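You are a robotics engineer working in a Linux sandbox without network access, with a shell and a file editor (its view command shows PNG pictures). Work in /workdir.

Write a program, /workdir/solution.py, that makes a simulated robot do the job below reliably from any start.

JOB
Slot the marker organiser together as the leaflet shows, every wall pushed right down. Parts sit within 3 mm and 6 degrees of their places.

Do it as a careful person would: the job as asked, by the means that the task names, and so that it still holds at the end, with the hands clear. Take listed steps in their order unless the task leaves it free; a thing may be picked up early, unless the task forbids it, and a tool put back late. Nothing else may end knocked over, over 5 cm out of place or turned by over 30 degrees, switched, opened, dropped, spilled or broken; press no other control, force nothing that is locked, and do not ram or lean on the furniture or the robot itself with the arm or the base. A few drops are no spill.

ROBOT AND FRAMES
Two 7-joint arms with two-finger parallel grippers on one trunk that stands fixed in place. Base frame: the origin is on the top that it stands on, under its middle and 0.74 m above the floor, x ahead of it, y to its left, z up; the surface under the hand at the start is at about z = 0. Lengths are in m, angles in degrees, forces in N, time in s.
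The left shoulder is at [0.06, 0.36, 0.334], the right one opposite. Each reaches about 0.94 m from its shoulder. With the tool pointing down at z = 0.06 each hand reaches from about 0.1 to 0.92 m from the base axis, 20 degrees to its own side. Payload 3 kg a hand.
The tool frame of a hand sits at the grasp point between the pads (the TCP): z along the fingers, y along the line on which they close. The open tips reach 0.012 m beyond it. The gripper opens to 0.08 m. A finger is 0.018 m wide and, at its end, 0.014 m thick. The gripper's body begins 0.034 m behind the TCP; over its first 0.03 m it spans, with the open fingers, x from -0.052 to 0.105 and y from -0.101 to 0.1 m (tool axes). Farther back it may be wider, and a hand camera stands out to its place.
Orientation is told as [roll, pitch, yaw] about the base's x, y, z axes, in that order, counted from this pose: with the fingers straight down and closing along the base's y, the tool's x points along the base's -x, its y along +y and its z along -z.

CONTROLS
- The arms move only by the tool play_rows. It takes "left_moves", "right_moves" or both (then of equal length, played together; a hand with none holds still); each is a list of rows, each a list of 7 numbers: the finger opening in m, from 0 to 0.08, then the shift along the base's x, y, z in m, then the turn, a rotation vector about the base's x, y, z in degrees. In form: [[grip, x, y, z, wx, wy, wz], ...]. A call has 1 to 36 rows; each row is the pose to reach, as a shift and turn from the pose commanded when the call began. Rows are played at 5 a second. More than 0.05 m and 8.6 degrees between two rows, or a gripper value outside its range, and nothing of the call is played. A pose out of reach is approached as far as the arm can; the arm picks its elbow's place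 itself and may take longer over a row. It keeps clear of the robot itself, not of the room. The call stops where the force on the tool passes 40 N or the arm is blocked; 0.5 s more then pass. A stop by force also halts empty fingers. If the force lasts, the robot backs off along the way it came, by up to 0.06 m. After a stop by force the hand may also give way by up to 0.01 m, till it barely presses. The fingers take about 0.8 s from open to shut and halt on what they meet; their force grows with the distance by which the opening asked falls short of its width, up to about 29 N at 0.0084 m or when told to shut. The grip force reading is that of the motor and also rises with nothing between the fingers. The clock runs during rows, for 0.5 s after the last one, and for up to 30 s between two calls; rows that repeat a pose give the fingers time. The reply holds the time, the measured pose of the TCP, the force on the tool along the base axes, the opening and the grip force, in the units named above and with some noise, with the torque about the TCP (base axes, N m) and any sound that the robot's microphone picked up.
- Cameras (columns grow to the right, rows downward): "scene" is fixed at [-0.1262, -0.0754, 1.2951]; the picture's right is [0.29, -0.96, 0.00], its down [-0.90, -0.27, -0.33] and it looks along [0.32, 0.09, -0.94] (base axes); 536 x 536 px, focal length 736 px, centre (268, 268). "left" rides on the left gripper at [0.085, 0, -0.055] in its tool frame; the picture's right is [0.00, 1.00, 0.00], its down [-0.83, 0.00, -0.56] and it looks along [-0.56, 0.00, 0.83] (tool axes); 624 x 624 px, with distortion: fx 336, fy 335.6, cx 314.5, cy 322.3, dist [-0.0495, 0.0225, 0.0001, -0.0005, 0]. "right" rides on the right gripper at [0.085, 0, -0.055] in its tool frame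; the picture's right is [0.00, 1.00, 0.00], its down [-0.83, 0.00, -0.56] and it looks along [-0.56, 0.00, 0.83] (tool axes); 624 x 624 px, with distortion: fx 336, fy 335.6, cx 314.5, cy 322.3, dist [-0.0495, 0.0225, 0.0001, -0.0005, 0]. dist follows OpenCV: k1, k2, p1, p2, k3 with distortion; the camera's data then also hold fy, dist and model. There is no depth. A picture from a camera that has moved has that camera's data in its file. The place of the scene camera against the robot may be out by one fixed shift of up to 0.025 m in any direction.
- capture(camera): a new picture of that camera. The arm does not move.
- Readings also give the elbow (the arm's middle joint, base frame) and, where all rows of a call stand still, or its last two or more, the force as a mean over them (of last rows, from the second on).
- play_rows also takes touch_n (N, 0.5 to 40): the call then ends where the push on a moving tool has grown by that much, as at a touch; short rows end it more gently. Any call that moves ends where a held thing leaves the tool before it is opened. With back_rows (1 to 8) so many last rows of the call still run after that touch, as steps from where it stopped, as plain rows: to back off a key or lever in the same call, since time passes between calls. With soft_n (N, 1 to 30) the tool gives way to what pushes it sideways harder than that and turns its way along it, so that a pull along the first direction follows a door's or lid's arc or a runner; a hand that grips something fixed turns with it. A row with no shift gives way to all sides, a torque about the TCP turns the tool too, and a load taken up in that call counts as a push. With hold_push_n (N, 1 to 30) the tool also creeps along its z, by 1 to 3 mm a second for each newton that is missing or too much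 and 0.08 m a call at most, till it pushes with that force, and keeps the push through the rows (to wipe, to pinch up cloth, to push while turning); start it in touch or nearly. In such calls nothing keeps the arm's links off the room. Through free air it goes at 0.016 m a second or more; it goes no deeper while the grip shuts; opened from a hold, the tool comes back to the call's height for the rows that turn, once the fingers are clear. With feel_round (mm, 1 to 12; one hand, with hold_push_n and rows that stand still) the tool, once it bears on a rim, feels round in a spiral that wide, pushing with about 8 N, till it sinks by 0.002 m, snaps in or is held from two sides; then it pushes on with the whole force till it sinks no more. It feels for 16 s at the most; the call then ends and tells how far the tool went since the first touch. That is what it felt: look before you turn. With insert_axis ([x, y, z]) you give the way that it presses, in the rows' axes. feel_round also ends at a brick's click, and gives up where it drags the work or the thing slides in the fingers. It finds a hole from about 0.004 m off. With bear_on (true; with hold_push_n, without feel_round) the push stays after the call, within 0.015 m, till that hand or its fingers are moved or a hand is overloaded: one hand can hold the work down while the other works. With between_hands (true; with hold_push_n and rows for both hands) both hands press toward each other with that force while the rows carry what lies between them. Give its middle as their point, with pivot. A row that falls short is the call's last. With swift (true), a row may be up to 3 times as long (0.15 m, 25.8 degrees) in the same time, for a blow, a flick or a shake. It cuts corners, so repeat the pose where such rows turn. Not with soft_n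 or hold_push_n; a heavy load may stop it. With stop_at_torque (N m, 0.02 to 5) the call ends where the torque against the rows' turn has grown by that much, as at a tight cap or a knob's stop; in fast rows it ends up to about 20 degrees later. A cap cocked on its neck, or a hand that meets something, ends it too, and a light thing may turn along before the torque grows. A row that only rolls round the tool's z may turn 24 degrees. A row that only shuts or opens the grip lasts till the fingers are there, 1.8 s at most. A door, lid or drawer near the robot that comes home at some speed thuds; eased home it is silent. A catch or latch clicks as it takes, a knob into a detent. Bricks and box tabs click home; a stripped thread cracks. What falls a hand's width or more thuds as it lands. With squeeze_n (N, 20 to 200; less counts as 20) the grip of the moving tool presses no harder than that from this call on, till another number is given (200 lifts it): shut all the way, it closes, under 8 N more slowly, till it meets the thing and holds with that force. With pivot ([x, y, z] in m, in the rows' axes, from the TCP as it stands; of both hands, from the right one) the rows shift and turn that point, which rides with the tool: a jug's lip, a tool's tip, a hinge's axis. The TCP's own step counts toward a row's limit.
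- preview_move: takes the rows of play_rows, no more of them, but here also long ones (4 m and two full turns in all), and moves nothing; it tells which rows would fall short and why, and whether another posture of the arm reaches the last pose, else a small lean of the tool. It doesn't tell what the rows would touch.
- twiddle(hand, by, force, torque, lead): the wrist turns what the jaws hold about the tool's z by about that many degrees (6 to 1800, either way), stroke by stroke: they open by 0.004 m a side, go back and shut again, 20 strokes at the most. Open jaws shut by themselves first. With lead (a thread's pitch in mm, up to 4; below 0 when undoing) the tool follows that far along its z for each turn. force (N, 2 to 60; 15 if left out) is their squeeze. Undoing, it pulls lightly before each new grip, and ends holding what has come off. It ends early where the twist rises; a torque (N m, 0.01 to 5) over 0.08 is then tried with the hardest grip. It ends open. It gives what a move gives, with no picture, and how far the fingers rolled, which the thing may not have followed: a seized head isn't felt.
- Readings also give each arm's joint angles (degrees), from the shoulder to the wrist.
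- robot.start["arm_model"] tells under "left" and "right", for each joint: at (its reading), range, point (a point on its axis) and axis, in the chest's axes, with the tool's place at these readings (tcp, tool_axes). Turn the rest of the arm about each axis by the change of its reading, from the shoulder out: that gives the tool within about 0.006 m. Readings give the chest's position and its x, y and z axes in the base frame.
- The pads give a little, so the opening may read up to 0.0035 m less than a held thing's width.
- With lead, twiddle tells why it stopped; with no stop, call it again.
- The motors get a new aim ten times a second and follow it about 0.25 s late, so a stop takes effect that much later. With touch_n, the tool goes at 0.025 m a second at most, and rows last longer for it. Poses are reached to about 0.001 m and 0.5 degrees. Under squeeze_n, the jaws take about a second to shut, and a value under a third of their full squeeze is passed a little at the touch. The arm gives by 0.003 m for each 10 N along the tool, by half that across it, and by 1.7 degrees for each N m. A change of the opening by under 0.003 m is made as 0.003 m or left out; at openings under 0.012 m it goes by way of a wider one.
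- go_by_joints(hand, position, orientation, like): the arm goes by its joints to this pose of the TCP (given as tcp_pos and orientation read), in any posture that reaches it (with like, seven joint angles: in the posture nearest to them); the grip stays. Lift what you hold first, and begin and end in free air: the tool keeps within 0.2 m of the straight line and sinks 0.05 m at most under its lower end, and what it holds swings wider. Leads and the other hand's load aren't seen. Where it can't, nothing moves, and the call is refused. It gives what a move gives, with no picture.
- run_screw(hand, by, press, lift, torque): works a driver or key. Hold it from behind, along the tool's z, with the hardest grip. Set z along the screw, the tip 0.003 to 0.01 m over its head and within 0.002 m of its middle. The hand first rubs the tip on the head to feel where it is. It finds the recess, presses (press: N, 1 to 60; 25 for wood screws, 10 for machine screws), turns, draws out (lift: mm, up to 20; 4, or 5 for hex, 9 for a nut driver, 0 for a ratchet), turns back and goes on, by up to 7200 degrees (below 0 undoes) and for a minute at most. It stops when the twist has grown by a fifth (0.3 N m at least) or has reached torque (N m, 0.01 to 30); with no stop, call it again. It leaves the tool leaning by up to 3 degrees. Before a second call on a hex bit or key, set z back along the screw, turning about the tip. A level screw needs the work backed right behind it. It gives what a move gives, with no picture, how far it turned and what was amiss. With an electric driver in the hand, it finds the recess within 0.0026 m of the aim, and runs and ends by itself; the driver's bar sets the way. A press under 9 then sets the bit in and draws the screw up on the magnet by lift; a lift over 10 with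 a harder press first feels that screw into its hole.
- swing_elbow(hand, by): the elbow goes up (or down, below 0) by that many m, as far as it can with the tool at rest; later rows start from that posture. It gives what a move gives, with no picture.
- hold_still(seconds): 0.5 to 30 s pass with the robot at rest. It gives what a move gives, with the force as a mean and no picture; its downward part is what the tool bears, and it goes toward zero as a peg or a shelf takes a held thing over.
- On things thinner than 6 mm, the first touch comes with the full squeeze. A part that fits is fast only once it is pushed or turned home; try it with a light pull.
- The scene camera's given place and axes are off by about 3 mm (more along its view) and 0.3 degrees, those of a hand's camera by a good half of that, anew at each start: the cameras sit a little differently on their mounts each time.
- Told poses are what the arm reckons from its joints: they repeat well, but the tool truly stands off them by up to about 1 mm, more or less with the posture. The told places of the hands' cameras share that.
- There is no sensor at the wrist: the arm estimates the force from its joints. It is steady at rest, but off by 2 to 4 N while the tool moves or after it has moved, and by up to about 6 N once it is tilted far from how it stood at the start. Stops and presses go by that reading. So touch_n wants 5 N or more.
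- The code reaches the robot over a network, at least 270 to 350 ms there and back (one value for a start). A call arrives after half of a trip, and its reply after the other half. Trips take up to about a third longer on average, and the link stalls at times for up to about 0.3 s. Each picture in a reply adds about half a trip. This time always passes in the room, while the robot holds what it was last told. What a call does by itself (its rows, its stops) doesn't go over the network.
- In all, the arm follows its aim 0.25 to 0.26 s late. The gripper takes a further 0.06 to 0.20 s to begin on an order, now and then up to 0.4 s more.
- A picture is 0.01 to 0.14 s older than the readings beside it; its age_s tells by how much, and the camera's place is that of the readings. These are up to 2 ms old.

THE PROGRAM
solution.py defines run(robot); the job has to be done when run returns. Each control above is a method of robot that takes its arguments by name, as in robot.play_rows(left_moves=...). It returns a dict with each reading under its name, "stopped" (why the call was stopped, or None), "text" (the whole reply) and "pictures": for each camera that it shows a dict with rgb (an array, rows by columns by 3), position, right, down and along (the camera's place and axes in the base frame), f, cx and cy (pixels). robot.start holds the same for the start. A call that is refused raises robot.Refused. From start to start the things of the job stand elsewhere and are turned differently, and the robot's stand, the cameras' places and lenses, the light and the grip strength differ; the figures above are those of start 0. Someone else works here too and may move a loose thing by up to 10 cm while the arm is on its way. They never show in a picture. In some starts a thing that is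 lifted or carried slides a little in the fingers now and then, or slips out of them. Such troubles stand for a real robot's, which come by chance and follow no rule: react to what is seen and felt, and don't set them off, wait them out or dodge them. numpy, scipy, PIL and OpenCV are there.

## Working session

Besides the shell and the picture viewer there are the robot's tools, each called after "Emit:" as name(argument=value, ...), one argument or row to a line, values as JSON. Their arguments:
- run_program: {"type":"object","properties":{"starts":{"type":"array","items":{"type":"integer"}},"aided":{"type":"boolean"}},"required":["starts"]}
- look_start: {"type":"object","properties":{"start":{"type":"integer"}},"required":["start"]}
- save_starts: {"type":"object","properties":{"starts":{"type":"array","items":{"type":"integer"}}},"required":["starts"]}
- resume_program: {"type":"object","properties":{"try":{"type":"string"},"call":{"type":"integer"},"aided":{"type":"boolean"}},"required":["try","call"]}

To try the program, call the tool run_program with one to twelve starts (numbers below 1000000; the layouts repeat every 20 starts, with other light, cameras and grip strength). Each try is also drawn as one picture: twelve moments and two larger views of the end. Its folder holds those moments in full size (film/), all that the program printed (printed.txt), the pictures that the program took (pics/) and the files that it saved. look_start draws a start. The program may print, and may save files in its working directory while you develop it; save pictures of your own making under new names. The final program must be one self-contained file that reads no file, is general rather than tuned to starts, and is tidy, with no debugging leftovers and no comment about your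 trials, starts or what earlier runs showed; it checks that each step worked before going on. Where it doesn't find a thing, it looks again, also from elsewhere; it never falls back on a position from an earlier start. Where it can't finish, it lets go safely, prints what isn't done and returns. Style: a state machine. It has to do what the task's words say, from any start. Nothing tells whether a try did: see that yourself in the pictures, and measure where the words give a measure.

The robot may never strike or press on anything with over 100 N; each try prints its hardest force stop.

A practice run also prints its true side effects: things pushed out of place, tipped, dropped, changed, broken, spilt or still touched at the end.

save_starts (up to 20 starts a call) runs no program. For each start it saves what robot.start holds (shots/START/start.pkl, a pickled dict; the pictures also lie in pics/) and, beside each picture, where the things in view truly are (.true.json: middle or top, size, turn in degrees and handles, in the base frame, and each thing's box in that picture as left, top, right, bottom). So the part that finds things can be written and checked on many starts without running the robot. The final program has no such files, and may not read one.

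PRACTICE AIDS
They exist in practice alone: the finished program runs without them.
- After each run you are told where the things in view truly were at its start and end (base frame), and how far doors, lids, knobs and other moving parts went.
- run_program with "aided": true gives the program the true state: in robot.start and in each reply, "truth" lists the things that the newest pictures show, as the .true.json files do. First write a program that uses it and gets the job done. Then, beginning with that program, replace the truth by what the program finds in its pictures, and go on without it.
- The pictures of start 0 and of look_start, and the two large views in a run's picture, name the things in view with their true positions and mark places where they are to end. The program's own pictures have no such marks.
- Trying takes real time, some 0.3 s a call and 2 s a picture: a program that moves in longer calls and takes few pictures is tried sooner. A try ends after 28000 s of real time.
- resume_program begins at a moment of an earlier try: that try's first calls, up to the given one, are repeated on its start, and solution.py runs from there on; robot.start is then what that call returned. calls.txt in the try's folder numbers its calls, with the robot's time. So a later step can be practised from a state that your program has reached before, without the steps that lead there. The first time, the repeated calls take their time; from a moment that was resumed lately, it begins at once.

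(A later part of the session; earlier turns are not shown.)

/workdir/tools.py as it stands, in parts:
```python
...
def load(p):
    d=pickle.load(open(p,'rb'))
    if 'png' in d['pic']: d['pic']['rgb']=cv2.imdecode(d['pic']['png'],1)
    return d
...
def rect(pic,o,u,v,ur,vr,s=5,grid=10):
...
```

```bash
cd /workdir; awk '$1>=92 || /^==|measure|cpu|!!/' runs/028_start43/log.txt | grep -v " cap " | sed -n '/== choose 9[0-9]\|== choose 1/,$p' | cut -c1-230 | head -150
```

```text
== choose 118
119 l 15 t=240.0 [0.4493, 0.4198, 0.5793] [-0.2, -0.2, -100.1] F [-0.3, 0.5, -1.7] w 0.08 [42, -34, -33, 107, -18, 102, -90]  
120 preview ['right'] every row is in reach
   cpu 1.1
== pick 120 right yellow [0.0,0.0,47.0,0.0,0.0,0.0]
121 r 8 t=243.1 [0.3612, 0.1719, 0.1266] [0.2, -0.2, 90.1] F [0.8, 0.4, -0.2] w 0.0175 [54, 27, 6, 114, -4, 39, -27]  
123 r 3 t=245.1 [0.3615, 0.1733, 0.0867] [0.1, 0.3, 90.1] F [0.5, -0.5, 0.3] w 0.0175 [55, 32, 6, 113, -5, 36, -26]  
124 r 2 t=247.2 [0.3599, 0.1732, 0.0557] [1.1, 0.0, 89.7] F [0.9, -0.2, 1.1] w 0.0175 [54, 36, 6, 112, -5, 33, -26]  
125 r 1 t=248.5 [0.3607, 0.1732, 0.0558] [0.8, -0.1, 89.8] F [2.2, 0.0, 0.8] w 0.0036 [54, 36, 6, 112, -5, 33, -26]  
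   cpu 0.1
== bring 125
126 r 20 t=253.3 [0.2535, -0.0514, 0.1833] [0.3, 0.1, 90.2] F [1.2, 1.3, -0.5] w 0.0035 [52, -16, 7, 162, 4, 35, -35]  
   measure [314.1,-50.5,9.2,-0.0,-0.0,-0.0] b[0.3,-0.1,0.0,0.3,-0.2,-0.1] r[-0.3,-0.1,0.1,-0.0,-0.2,-0.1] o[-0.3,-0.0,0.5,0.3,-0.3,0.1] sup 0.65
128 r 5 t=256.1 [0.2543, -0.0502, 0.1012] [-0.2, -0.4, 89.7] F [0.5, 0.3, 0.0] w 0.0035 [50, 0, 8, 163, 0, 17, -32]  
   cpu 0.4
== insert 128
129 preview ['left'] every row is in reach
130 l 15 t=260.4 [0.3152, 0.0812, 0.2176] [-0.2, -29.9, -114.7] F [1.9, 3.0, -1.5] w 0.08 [79, -27, -42, 163, 22, 32, -94]  
   measure [314.9,-51.3,9.1,0.0,-0.0,0.0] b[0.4,-0.2,-0.8,0.2,-0.3,-0.1] r[-0.5,-0.0,0.1,-0.0,0.1,-0.0] o[-0.6,0.1,0.0,0.4,0.2,0.1] sup 0.62 held [1.4,0.5,33.3,-0.2,-0.1,-0.3] 0.73
133 r 2 t=263.5 [0.2545, -0.051, 0.0813] [-0.1, -0.3, 90.2] F [-0.4, 1.9, 0.9] w 0.0035 [50, 4, 7, 162, -2, 13, -31]  
   measure [314.6,-51.1,9.1,0.0,-0.0,0.0] b[0.3,-0.1,-1.1,0.2,-0.2,-0.1] r[-0.5,-0.0,-1.2,-0.1,0.0,-0.0] o[-1.2,0.1,0.1,0.0,0.3,-0.0] sup 0.56 held [0.5,0.1,13.8,-0.1,-0.1,0.2] 0.64
136 r 1 t=266.3 [0.2545, -0.0511, 0.0786] [-0.1, -0.3, 90.2] F [0.1, 1.4, 1.0] w 0.0035 [50, 5, 7, 162, -3, 12, -30]  
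137 r 2 t=267.6 [0.2546, -0.052, 0.075] [0.4, -0.1, 89.7] F [-0.1, 0.7, 1.5] w 0.0035 [50, 6, 8, 162, -2, 12, -31]  
138 r 2 t=268.9 [0.2548, -0.0507, 0.0727] [0.0, 0.2, 89.8] F [-2.5, 1.0, 8.3] w 0.0035 [50, 7, 7, 162, -4, 12, -29]  
139 r 2 t=270.1 [0.2548, -0.05, 0.071] [0.0, -0.2, 90.3] F [-2.1, 5.1, 12.0] w 0.0035 [50, 7, 7, 162, -4, 11, -30]  
140 r 2 t=271.4 [0.255, -0.05, 0.0707] [0.0, -0.4, 90.3] F [-3.8, 0.5, 23.1] w 0.0035 [50, 7, 7, 162, -4, 11, -30]  
141 r 1 t=272.4 [0.2549, -0.0506, 0.0709] [0.0, -0.4, 90.4] F [-1.2, 4.3, 2.9] w 0.0035 [50, 7, 7, 162, -3, 11, -30]  
142 r 1 t=274.1 [0.2547, -0.0507, 0.0708] [0.0, -0.4, 90.4] F [-0.1, -0.2, 0.7] w 0.0134 [50, 7, 7, 162, -4, 11, -30]  
143 r 2 t=275.4 [0.2546, -0.0525, 0.1399] [0.0, -0.5, 90.4] F [-1.0, -0.3, -0.5] w 0.0134 [49, -8, 10, 163, 4, 25, -36]  
   measure [314.0,-51.8,9.3,0.0,-0.0,0.2] b[0.4,-0.3,-0.3,0.1,-0.2,-0.1] r[-0.3,-0.1,-0.3,-0.0,-0.1,-0.0] o[-1.1,0.2,0.2,0.3,0.1,0.0] y[0.6,0.1,3.0,0.2,1.8,-0.0] sup 0.6
   cpu 2.5
== choose 145
146 r 18 t=282.0 [0.4507, -0.42, 0.5793] [-0.1, 0.0, 99.8] F [1.0, 0.7, -0.7] w 0.0134 [32, -31, -28, 108, -14, 100, -94]  
147 r 1 t=283.6 [0.4507, -0.4198, 0.5793] [-0.2, 0.0, 99.8] F [1.0, 0.9, -0.5] w 0.08 [32, -31, -28, 108, -14, 99, -94]  
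148 preview ['left'] every row is in reach
   cpu 0.2
== pick 148 left yellow [-54.0,0.0,47.0,0.0,0.0,180.0]
149 l 9 t=287.3 [0.2547, -0.1024, 0.1429] [0.0, -2.0, -90.1] F [-0.4, 1.7, -0.5] w 0.0182 [90, 11, -22, 138, 9, 30, -30]  
   measure [314.3,-52.4,9.0,0.0,-0.0,0.3] b[0.2,-0.0,-0.1,0.3,-0.2,-0.0] r[-0.2,0.0,0.3,0.1,-0.2,-0.0] o[-0.2,-0.1,0.2,0.5,-0.0,0.0] y[-0.5,-0.0,4.0,0.4,1.8,0.0] sup 0.59
151 l 2 t=289.4 [0.2557, -0.1046, 0.1039] [-0.6, -2.0, -89.2] F [-0.8, 1.8, -0.7] w 0.0182 [90, 17, -21, 137, 17, 26, -35]  
152 l 2 t=291.5 [0.2544, -0.1056, 0.0735] [-0.1, -1.3, -89.7] F [-0.3, 0.9, -0.6] w 0.0182 [88, 22, -19, 136, 19, 23, -36]  
153 l 1 t=293.0 [0.2543, -0.1056, 0.0736] [-0.1, -1.4, -89.7] F [-0.3, 0.8, -0.2] w 0.0032 [88, 22, -19, 136, 19, 23, -36]  
   cpu 0.4
== insert 153
154 preview ['right'] every row is in reach
155 r 13 t=296.9 [0.3286, -0.2139, 0.2411] [0.3, -30.0, 114.8] F [-0.2, 0.8, 0.0] w 0.08 [47, -40, -37, 168, 9, 51, -102]  
   measure [314.2,-51.5,9.2,-0.0,0.0,0.2] b[0.1,-0.2,0.6,-0.1,0.4,-0.0] r[-0.8,0.1,0.3,-0.3,0.0,-0.0] o[-0.6,-0.0,-0.1,0.2,-0.4,0.0] sup 0.63 held [-1.1,0.3,4.4,0.1,1.2,0.0] 0.6
158 l 2 t=299.8 [0.2544, -0.1055, 0.0736] [-0.2, -1.3, -89.8] F [-1.7, 6.1, 9.8] w 0.0032 [88, 22, -18, 136, 19, 23, -36]  
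159 l 2 t=301.1 [0.2549, -0.1056, 0.0736] [-0.2, -1.3, -89.7] F [-3.1, 10.3, 20.4] w 0.0032 [88, 22, -18, 136, 19, 23, -37]  
160 l 1 t=302.1 [0.2546, -0.1056, 0.0736] [-0.2, -1.2, -89.7] F [-1.3, 3.4, 1.4] w 0.0032 [88, 22, -18, 136, 19, 23, -36]  
161 l 1 t=303.8 [0.2546, -0.1056, 0.0735] [-0.2, -1.1, -89.7] F [-0.6, 1.4, -1.1] w 0.0142 [88, 22, -18, 136, 19, 23, -36]  
162 l 2 t=305.2 [0.2546, -0.1039, 0.1427] [-0.2, -1.2, -89.7] F [-1.1, -0.5, -1.9] w 0.0142 [91, 11, -23, 138, 10, 31, -30]  
   measure [314.4,-52.4,9.1,0.0,-0.0,0.2] b[-0.1,-0.1,0.1,0.1,0.1,-0.1] r[-0.4,0.0,0.1,-0.0,-0.1,-0.0] o[-0.3,-0.0,0.1,0.4,-0.1,0.1] y[-0.7,0.1,3.6,0.4,1.9,0.0] sup 0.61
   cpu 1.5
== choose 164
165 r 13 t=310.6 [0.4499, -0.4201, 0.5796] [-0.1, -0.1, 99.9] F [0.6, 0.6, -0.2] w 0.08 [32, -31, -28, 108, -14, 100, -94]  
166 preview ['left'] every row is in reach
   cpu 0.2
== pick 166 left yellow [-54.0,0.0,47.0,0.0,0.0,180.0]
167 l 3 t=312.4 [0.2556, -0.104, 0.1441] [-0.6, -1.6, -89.7] F [-0.4, 1.3, -2.0] w 0.0182 [90, 11, -23, 138, 10, 31, -31]  
   measure [314.3,-52.5,9.0,0.0,0.0,0.3] b[0.1,-0.0,-0.2,0.2,0.1,-0.0] r[-0.2,0.0,0.3,0.1,-0.2,-0.0] o[-0.2,-0.0,0.3,0.5,-0.0,0.0] y[-0.4,-0.0,4.2,0.5,1.8,0.0] sup 0.58
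169 l 3 t=314.8 [0.255, -0.1049, 0.1033] [-0.2, -1.9, -89.7] F [-0.9, 0.8, -0.4] w 0.0182 [88, 17, -20, 137, 15, 26, -34]  
170 l 2 t=316.8 [0.2552, -0.1046, 0.0735] [-0.7, -1.9, -89.7] F [-0.8, 0.3, -0.8] w 0.0182 [87, 22, -18, 136, 20, 23, -38]  
171 l 1 t=318.0 [0.2553, -0.1064, 0.0741] [-0.7, -1.5, -89.7] F [0.0, 0.0, -0.5] w 0.0032 [88, 22, -18, 136, 20, 23, -37]  
   cpu 0.4
== insert 171
172 preview ['right'] every row is in reach
173 r 13 t=321.9 [0.3293, -0.2133, 0.2412] [-0.3, -29.7, 115.1] F [0.6, 0.5, 1.3] w 0.08 [47, -40, -36, 168, 10, 50, -103]  
   measure [314.3,-51.2,9.2,-0.0,0.0,-0.1] b[-0.0,-0.0,0.3,-0.0,0.8,-0.0] r[-0.8,0.1,-0.1,-0.3,-0.1,0.0] o[-0.5,-0.0,-0.1,0.2,-0.3,0.0] sup 0.64 held [-1.0,0.2,3.7,0.8,1.6,0.3] 0.59
176 l 2 t=324.9 [0.2549, -0.1053, 0.0741] [-0.4, -1.3, -90.0] F [-2.1, 5.6, 7.4] w 0.0032 [88, 22, -18, 136, 19, 23, -37]  
177 l 2 t=326.1 [0.2553, -0.1054, 0.0741] [-0.4, -1.3, -90.0] F [-3.4, 9.8, 17.8] w 0.0032 [88, 22, -18, 136, 19, 23, -37]  
178 l 1 t=327.2 [0.255, -0.1054, 0.0741] [-0.3, -1.2, -90.0] F [-1.3, 2.5, 0.5] w 0.0032 [88, 22, -18, 136, 19, 23, -37]  
179 l 1 t=328.9 [0.2548, -0.1057, 0.0732] [0.1, -0.7, -90.0] F [-0.5, 0.5, -2.1] w 0.0142 [88, 22, -19, 136, 18, 23, -36]  
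180 l 2 t=330.1 [0.2542, -0.1043, 0.1431] [0.2, -0.7, -90.1] F [-1.3, 1.4, -2.0] w 0.0142 [92, 12, -24, 137, 9, 32, -29]  
   measure [314.0,-51.5,9.3,-0.0,0.0,-0.0] b[-0.4,-0.0,0.4,0.1,0.1,-0.1] r[-0.6,0.0,-0.1,-0.1,-0.2,-0.1] o[-0.5,0.0,-0.0,0.3,-0.1,0.1] y[-0.8,0.0,3.4,0.2,1.8,0.1] sup 0.63
   cpu 1.5
== choose 182
183 r 13 t=335.6 [0.4501, -0.4202, 0.5801] [0.1, -0.2, 100.1] F [-0.2, 1.5, -0.1] w 0.08 [32, -30, -28, 108, -14, 100, -95]  
184 preview ['left'] every row is in reach
   cpu 0.2
== pick 184 left yellow [-54.0,0.0,47.0,0.0,0.0,180.0]
185 l 3 t=337.4 [0.2548, -0.103, 0.1435] [-0.3, -1.7, -90.0] F [-1.4, 0.7, -1.8] w 0.0182 [91, 11, -23, 138, 10, 31, -30]  
   measure [314.0,-52.0,9.0,0.0,0.0,0.0] b[0.1,-0.0,0.4,0.2,-0.0,-0.0] r[-0.1,0.0,0.5,0.1,-0.2,-0.0] o[-0.3,-0.1,0.2,0.5,-0.1,0.0] y[-0.4,0.0,4.1,0.4,1.7,0.1] sup 0.58
187 l 2 t=339.6 [0.2545, -0.1038, 0.104] [-0.3, -1.7, -90.0] F [0.1, 0.7, -0.8] w 0.0182 [91, 17, -22, 137, 16, 26, -35]  
188 l 2 t=341.6 [0.2547, -0.1046, 0.0728] [-0.8, -1.7, -90.0] F [-0.3, 1.6, 0.7] w 0.0182 [88, 22, -18, 136, 21, 23, -38]  
189 l 1 t=343.1 [0.2547, -0.1046, 0.073] [-0.8, -1.8, -90.0] F [-0.3, 1.5, 0.8] w 0.0032 [88, 22, -18, 136, 21, 23, -38]  
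   cpu 0.3
== insert 189
190 preview ['right'] every row is in reach
191 r 13 t=346.9 [0.3288, -0.2132, 0.2409] [0.3, -29.7, 114.8] F [0.6, 2.2, 0.1] w 0.08 [48, -40, -36, 167, 9, 51, -102]  
   measure [314.1,-51.2,9.2,-0.0,0.0,-0.0] b[-0.1,-0.0,-0.1,-0.0,-0.1,-0.0] r[-0.7,0.1,0.0,-0.3,-0.3,-0.0] o[-0.6,0.0,-0.2,0.2,-0.3,0.0] sup 0.65 held [-1.4,0.2,3.2,0.8,1.9,0.1] 0.57
194 l 2 t=349.8 [0.2546, -0.1047, 0.0729] [-0.4, -1.2, -89.9] F [-3.3, 5.2, 9.7] w 0.0032 [88, 22, -19, 136, 20, 23, -37]  
195 l 2 t=351.0 [0.2545, -0.1047, 0.0729] [-0.4, -1.1, -89.8] F [-2.5, 8.8, 18.1] w 0.0032 [88, 22, -19, 136, 20, 23, -37]  
196 l 1 t=352.1 [0.2544, -0.105, 0.0728] [-0.3, -0.8, -89.9] F [0.5, 1.6, 2.6] w 0.0032 [88, 22, -19, 136, 19, 24, -37]  
197 l 1 t=353.4 [0.2544, -0.105, 0.0715] [-0.3, -0.8, -89.9] F [0.1, 0.5, 0.2] w 0.0142 [88, 22, -19, 136, 19, 23, -37]  
198 l 2 t=354.6 [0.2543, -0.1041, 0.1426] [-0.3, -0.9, -89.9] F [-1.3, 0.9, -1.0] w 0.0142 [92, 12, -24, 137, 10, 32, -30]  
   measure [314.1,-51.3,9.3,-0.0,0.0,-0.0] b[-0.3,-0.1,-0.1,0.1,-0.0,-0.1] r[-0.6,0.0,-0.2,-0.0,-0.2,-0.1] o[-0.5,0.0,-0.1,0.3,-0.2,0.1] y[-0.9,0.1,3.3,0.3,1.6,0.1] sup 0.62
   cpu 1.4
== choose 200
201 r 13 t=360.1 [0.4504, -0.42, 0.58] [0.2, -0.2, 99.9] F [0.2, 0.2, -0.4] w 0.08 [32, -30, -28, 108, -14, 100, -94]  
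202 preview ['left'] every row is in reach
   cpu 0.3
== pick 202 left cross wall [40.0,0.0,65.4,0.0,0.0,0.0]
203 l 14 t=364.1 [0.2751, -0.3484, 0.1443] [0.0, 0.2, -179.9] F [-1.2, 1.2, -1.5] w 0.0182 [77, 46, -5, 77, 4, 57, -109]  
205 l 3 t=366.2 [0.2738, -0.349, 0.1035] [0.0, 0.2, -179.9] F [-0.6, 0.6, -1.8] w 0.0182 [76, 50, -4, 77, 4, 53, -108]  
206 l 2 t=368.3 [0.2743, -0.3494, 0.0741] [0.0, 0.2, -179.8] F [0.7, 0.2, -0.7] w 0.0182 [77, 53, -5, 76, 5, 51, -109]  
207 l 1 t=369.5 [0.2746, -0.3491, 0.0735] [-0.4, 0.2, 180.0] F [-0.5, 2.9, -0.4] w 0.004 [77, 54, -5, 75, 5, 52, -109]  
   cpu 0.1
== bring 207
208 l 30 t=376.4 [0.3539, -0.0512, 0.2021] [0.5, -0.2, -0.3] F [-0.3, 0.8, -2.1] w 0.004 [95, 5, -41, 135, 4, 42, 51]  
   measure [313.7,-52.3,9.0,0.0,-0.0,0.1] b[0.3,-0.0,0.4,0.2,-0.2,-0.1] r[-0.1,-0.0,0.5,-0.0,-0.2,-0.1] o[-0.0,-0.0,0.5,0.4,0.0,0.0] y[-0.5,0.0,3.5,0.1,1.6,0.1] sup 0.67
   cpu 0.5
== insert 209
210 preview ['right'] every row is in reach
211 r 13 t=381.2 [0.3434, -0.2205, 0.2375] [-0.4, -39.9, 100.1] F [0.6, 1.9, 0.6] w 0.08 [47, -43, -44, 171, 18, 42, -101]  
   measure [313.7,-51.4,9.0,0.0,-0.0,0.0] b[0.1,-0.0,0.6,0.2,-0.2,-0.1] r[-0.2,0.0,0.5,-0.0,-0.2,-0.1] o[-0.2,0.0,0.6,0.4,-0.1,0.0] y[-0.7,0.0,3.5,0.1,1.8,0.1] sup 0.64 held [-0.2,0.4,108.1,0.0,-0.6,-0.3] 0.7
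214 l 2 t=384.6 [0.3546, -0.0516, 0.1831] [-0.1, 0.3, 0.2] F [0.6, 1.4, -1.4] w 0.004 [94, 8, -40, 135, 8, 39, 49]  
   measure [313.6,-51.5,8.9,0.0,-0.0,0.0] b[0.1,-0.0,0.5,0.1,-0.1,-0.1] r[-0.3,0.0,0.4,-0.1,-0.1,-0.1] o[-0.2,0.1,0.5,0.3,-0.0,0.1] y[-0.7,0.1,3.5,0.2,1.8,0.1] sup 0.63 held [0.0,-0.4,89.4,-0.1,-0.2,0.2] 0.72
217 l 1 t=387.8 [0.3552, -0.0513, 0.1792] [0.0, 0.7, 0.2] F [0.2, 1.4, -1.2] w 0.004 [97, 9, -43, 135, 11, 39, 47]  
218 l 2 t=389.0 [0.3543, -0.0514, 0.1751] [0.0, 0.4, -0.2] F [-0.6, 1.3, 0.0] w 0.004 [97, 10, -42, 136, 11, 38, 46]  
219 l 2 t=390.3 [0.3548, -0.0516, 0.1727] [0.0, 0.3, -0.1] F [-1.2, 1.6, 3.2] w 0.004 [97, 10, -42, 135, 11, 38, 46]  
220 l 2 t=391.5 [0.3555, -0.0517, 0.1688] [0.0, 0.4, 0.1] F [0.1, -0.2, 3.0] w 0.004 [97, 11, -42, 135, 12, 38, 46]  
221 l 2 t=392.8 [0.3547, -0.0516, 0.1659] [0.0, 0.4, 0.0] F [-0.1, 1.7, 5.5] w 0.004 [96, 11, -42, 136, 13, 37, 45]  
222 l 2 t=394.1 [0.3546, -0.0517, 0.1612] [0.0, 0.4, 0.0] F [-0.9, 1.9, 5.8] w 0.004 [96, 12, -41, 136, 14, 36, 45]  
223 l 2 t=395.4 [0.3549, -0.0516, 0.1599] [-0.1, 0.4, 0.0] F [-0.4, 2.0, 5.7] w 0.004 [96, 12, -41, 136, 14, 36, 44]  
224 r 20 t=397.3 [0.3511, -0.1508, 0.2404] [4.1, -11.0, 95.8] F [0.2, -0.2, 0.2] w 0.03 [47, -27, -16, 161, 6, 44, -68] stopped in row 6 (right hand): the force on the tool passed its limit at 46 N (the readings are from after the
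!! stopped in row 6 (right hand): the force on the tool passed its limit at 46 N (the readings are from after the stop) (hand on the other arm); the commanded pose is now the measured one
   cpu 2.1
== recover 224
   cpu 0.0
```

```bash
cd /workdir; python3 - <<'EOF'
from tools import *
a=load('runs/028_start43/p157.pkl')['pic']; b=load('runs/028_start43/p150.pkl')['pic']
import glob
for f in sorted(glob.glob('runs/028_start43/p0[0-2]*.pkl')): d=load(f); print(f[-8:],d['side'],np.round(d['pic']['position'],2))
c=load('runs/028_start43/p011.pkl')['pic']
im1=rect(a,(0.254,-0.137,0.029),(0,1,0),(0,0,1),(-25,60),(-25,35),8)
im2=rect(b,(0.254,-0.137,0.029),(0,1,0),(1,0,0),(-25,60),(-25,35),8)
im3=rect(c,(0.295,-0.137,0.029),(0,1,0),(1,0,0),(-25,60),(-25,35),8)
im4=rect(c,(0.295,0.037,0.029),(0,1,0),(1,0,0),(-60,25),(-25,35),8)
cv2.imwrite('my/c.png',np.clip(np.vstack([np.hstack([im1,im2]),np.hstack([im3,im4])])*1.5,0,255).astype(np.uint8))
EOF
```

```text
p004.pkl left [0.33 0.19 0.46]
p007.pkl right [ 0.33 -0.09  0.47]
p010.pkl left [ 0.25 -0.05  0.26]
p012.pkl left [ 0.42 -0.05  0.25]
p014.pkl left [0.31 0.03 0.25]
p016.pkl left [ 0.33 -0.2   0.35]
p018.pkl left [ 0.25 -0.25  0.35]
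p021.pkl right [ 0.25 -0.05  0.26]
p023.pkl right [ 0.42 -0.05  0.25]
p025.pkl right [ 0.31 -0.13  0.26]
p027.pkl right [0.33 0.09 0.35]
p029.pkl right [0.25 0.15 0.35]Traceback (most recent call last):
  File "<stdin>", line 5, in <module>
  File "/workdir/tools.py", line 3, in load
    d=pickle.load(open(p,'rb'))
                  ~~~~^^^^^^^^
FileNotFoundError: [Errno 2] No such file or directory: 'runs/028_start43/p011.pkl'
```

View /workdir/my/c.png

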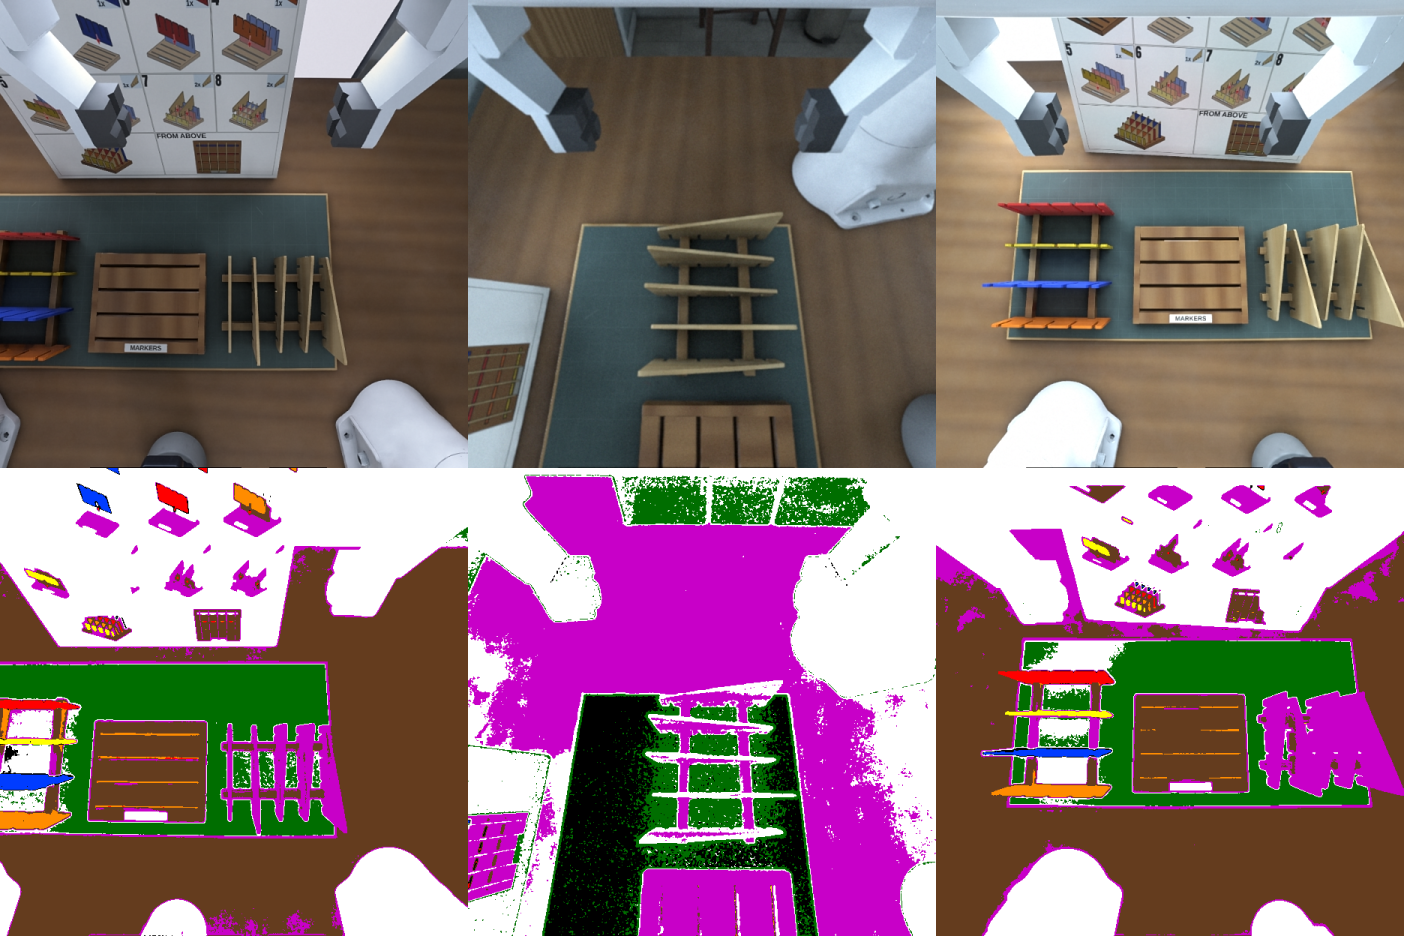

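```bash
cd /workdir; python3 - <<'EOF'
from tools import *
a=load('runs/028_start43/p157.pkl')['pic']; b=load('runs/028_start43/p150.pkl')['pic']
c=load('runs/028_start43/p025.pkl')['pic']; d=load('runs/028_start43/p014.pkl')['pic']
im1=rect(a,(0.254,-0.137,0.029),(0,1,0),(0,0,1),(-25,45),(-20,25),9)
im2=rect(b,(0.254,-0.137,0.029),(0,1,0),(1,0,0),(-25,45),(-20,25),9)
im3=rect(c,(0.295,-0.135,0.029),(0,1,0),(1,0,0),(-25,45),(-20,25),9)
im4=rect(d,(0.295,-0.135,0.029),(0,1,0),(1,0,0),(-25,45),(-20,25),9)
cv2.imwrite('my/c.png',np.clip(np.vstack([np.hstack([im1,im2]),np.hstack([im3,im4])])*1.6,0,255).astype(np.uint8))
EOF
```

```text
(no output)
```

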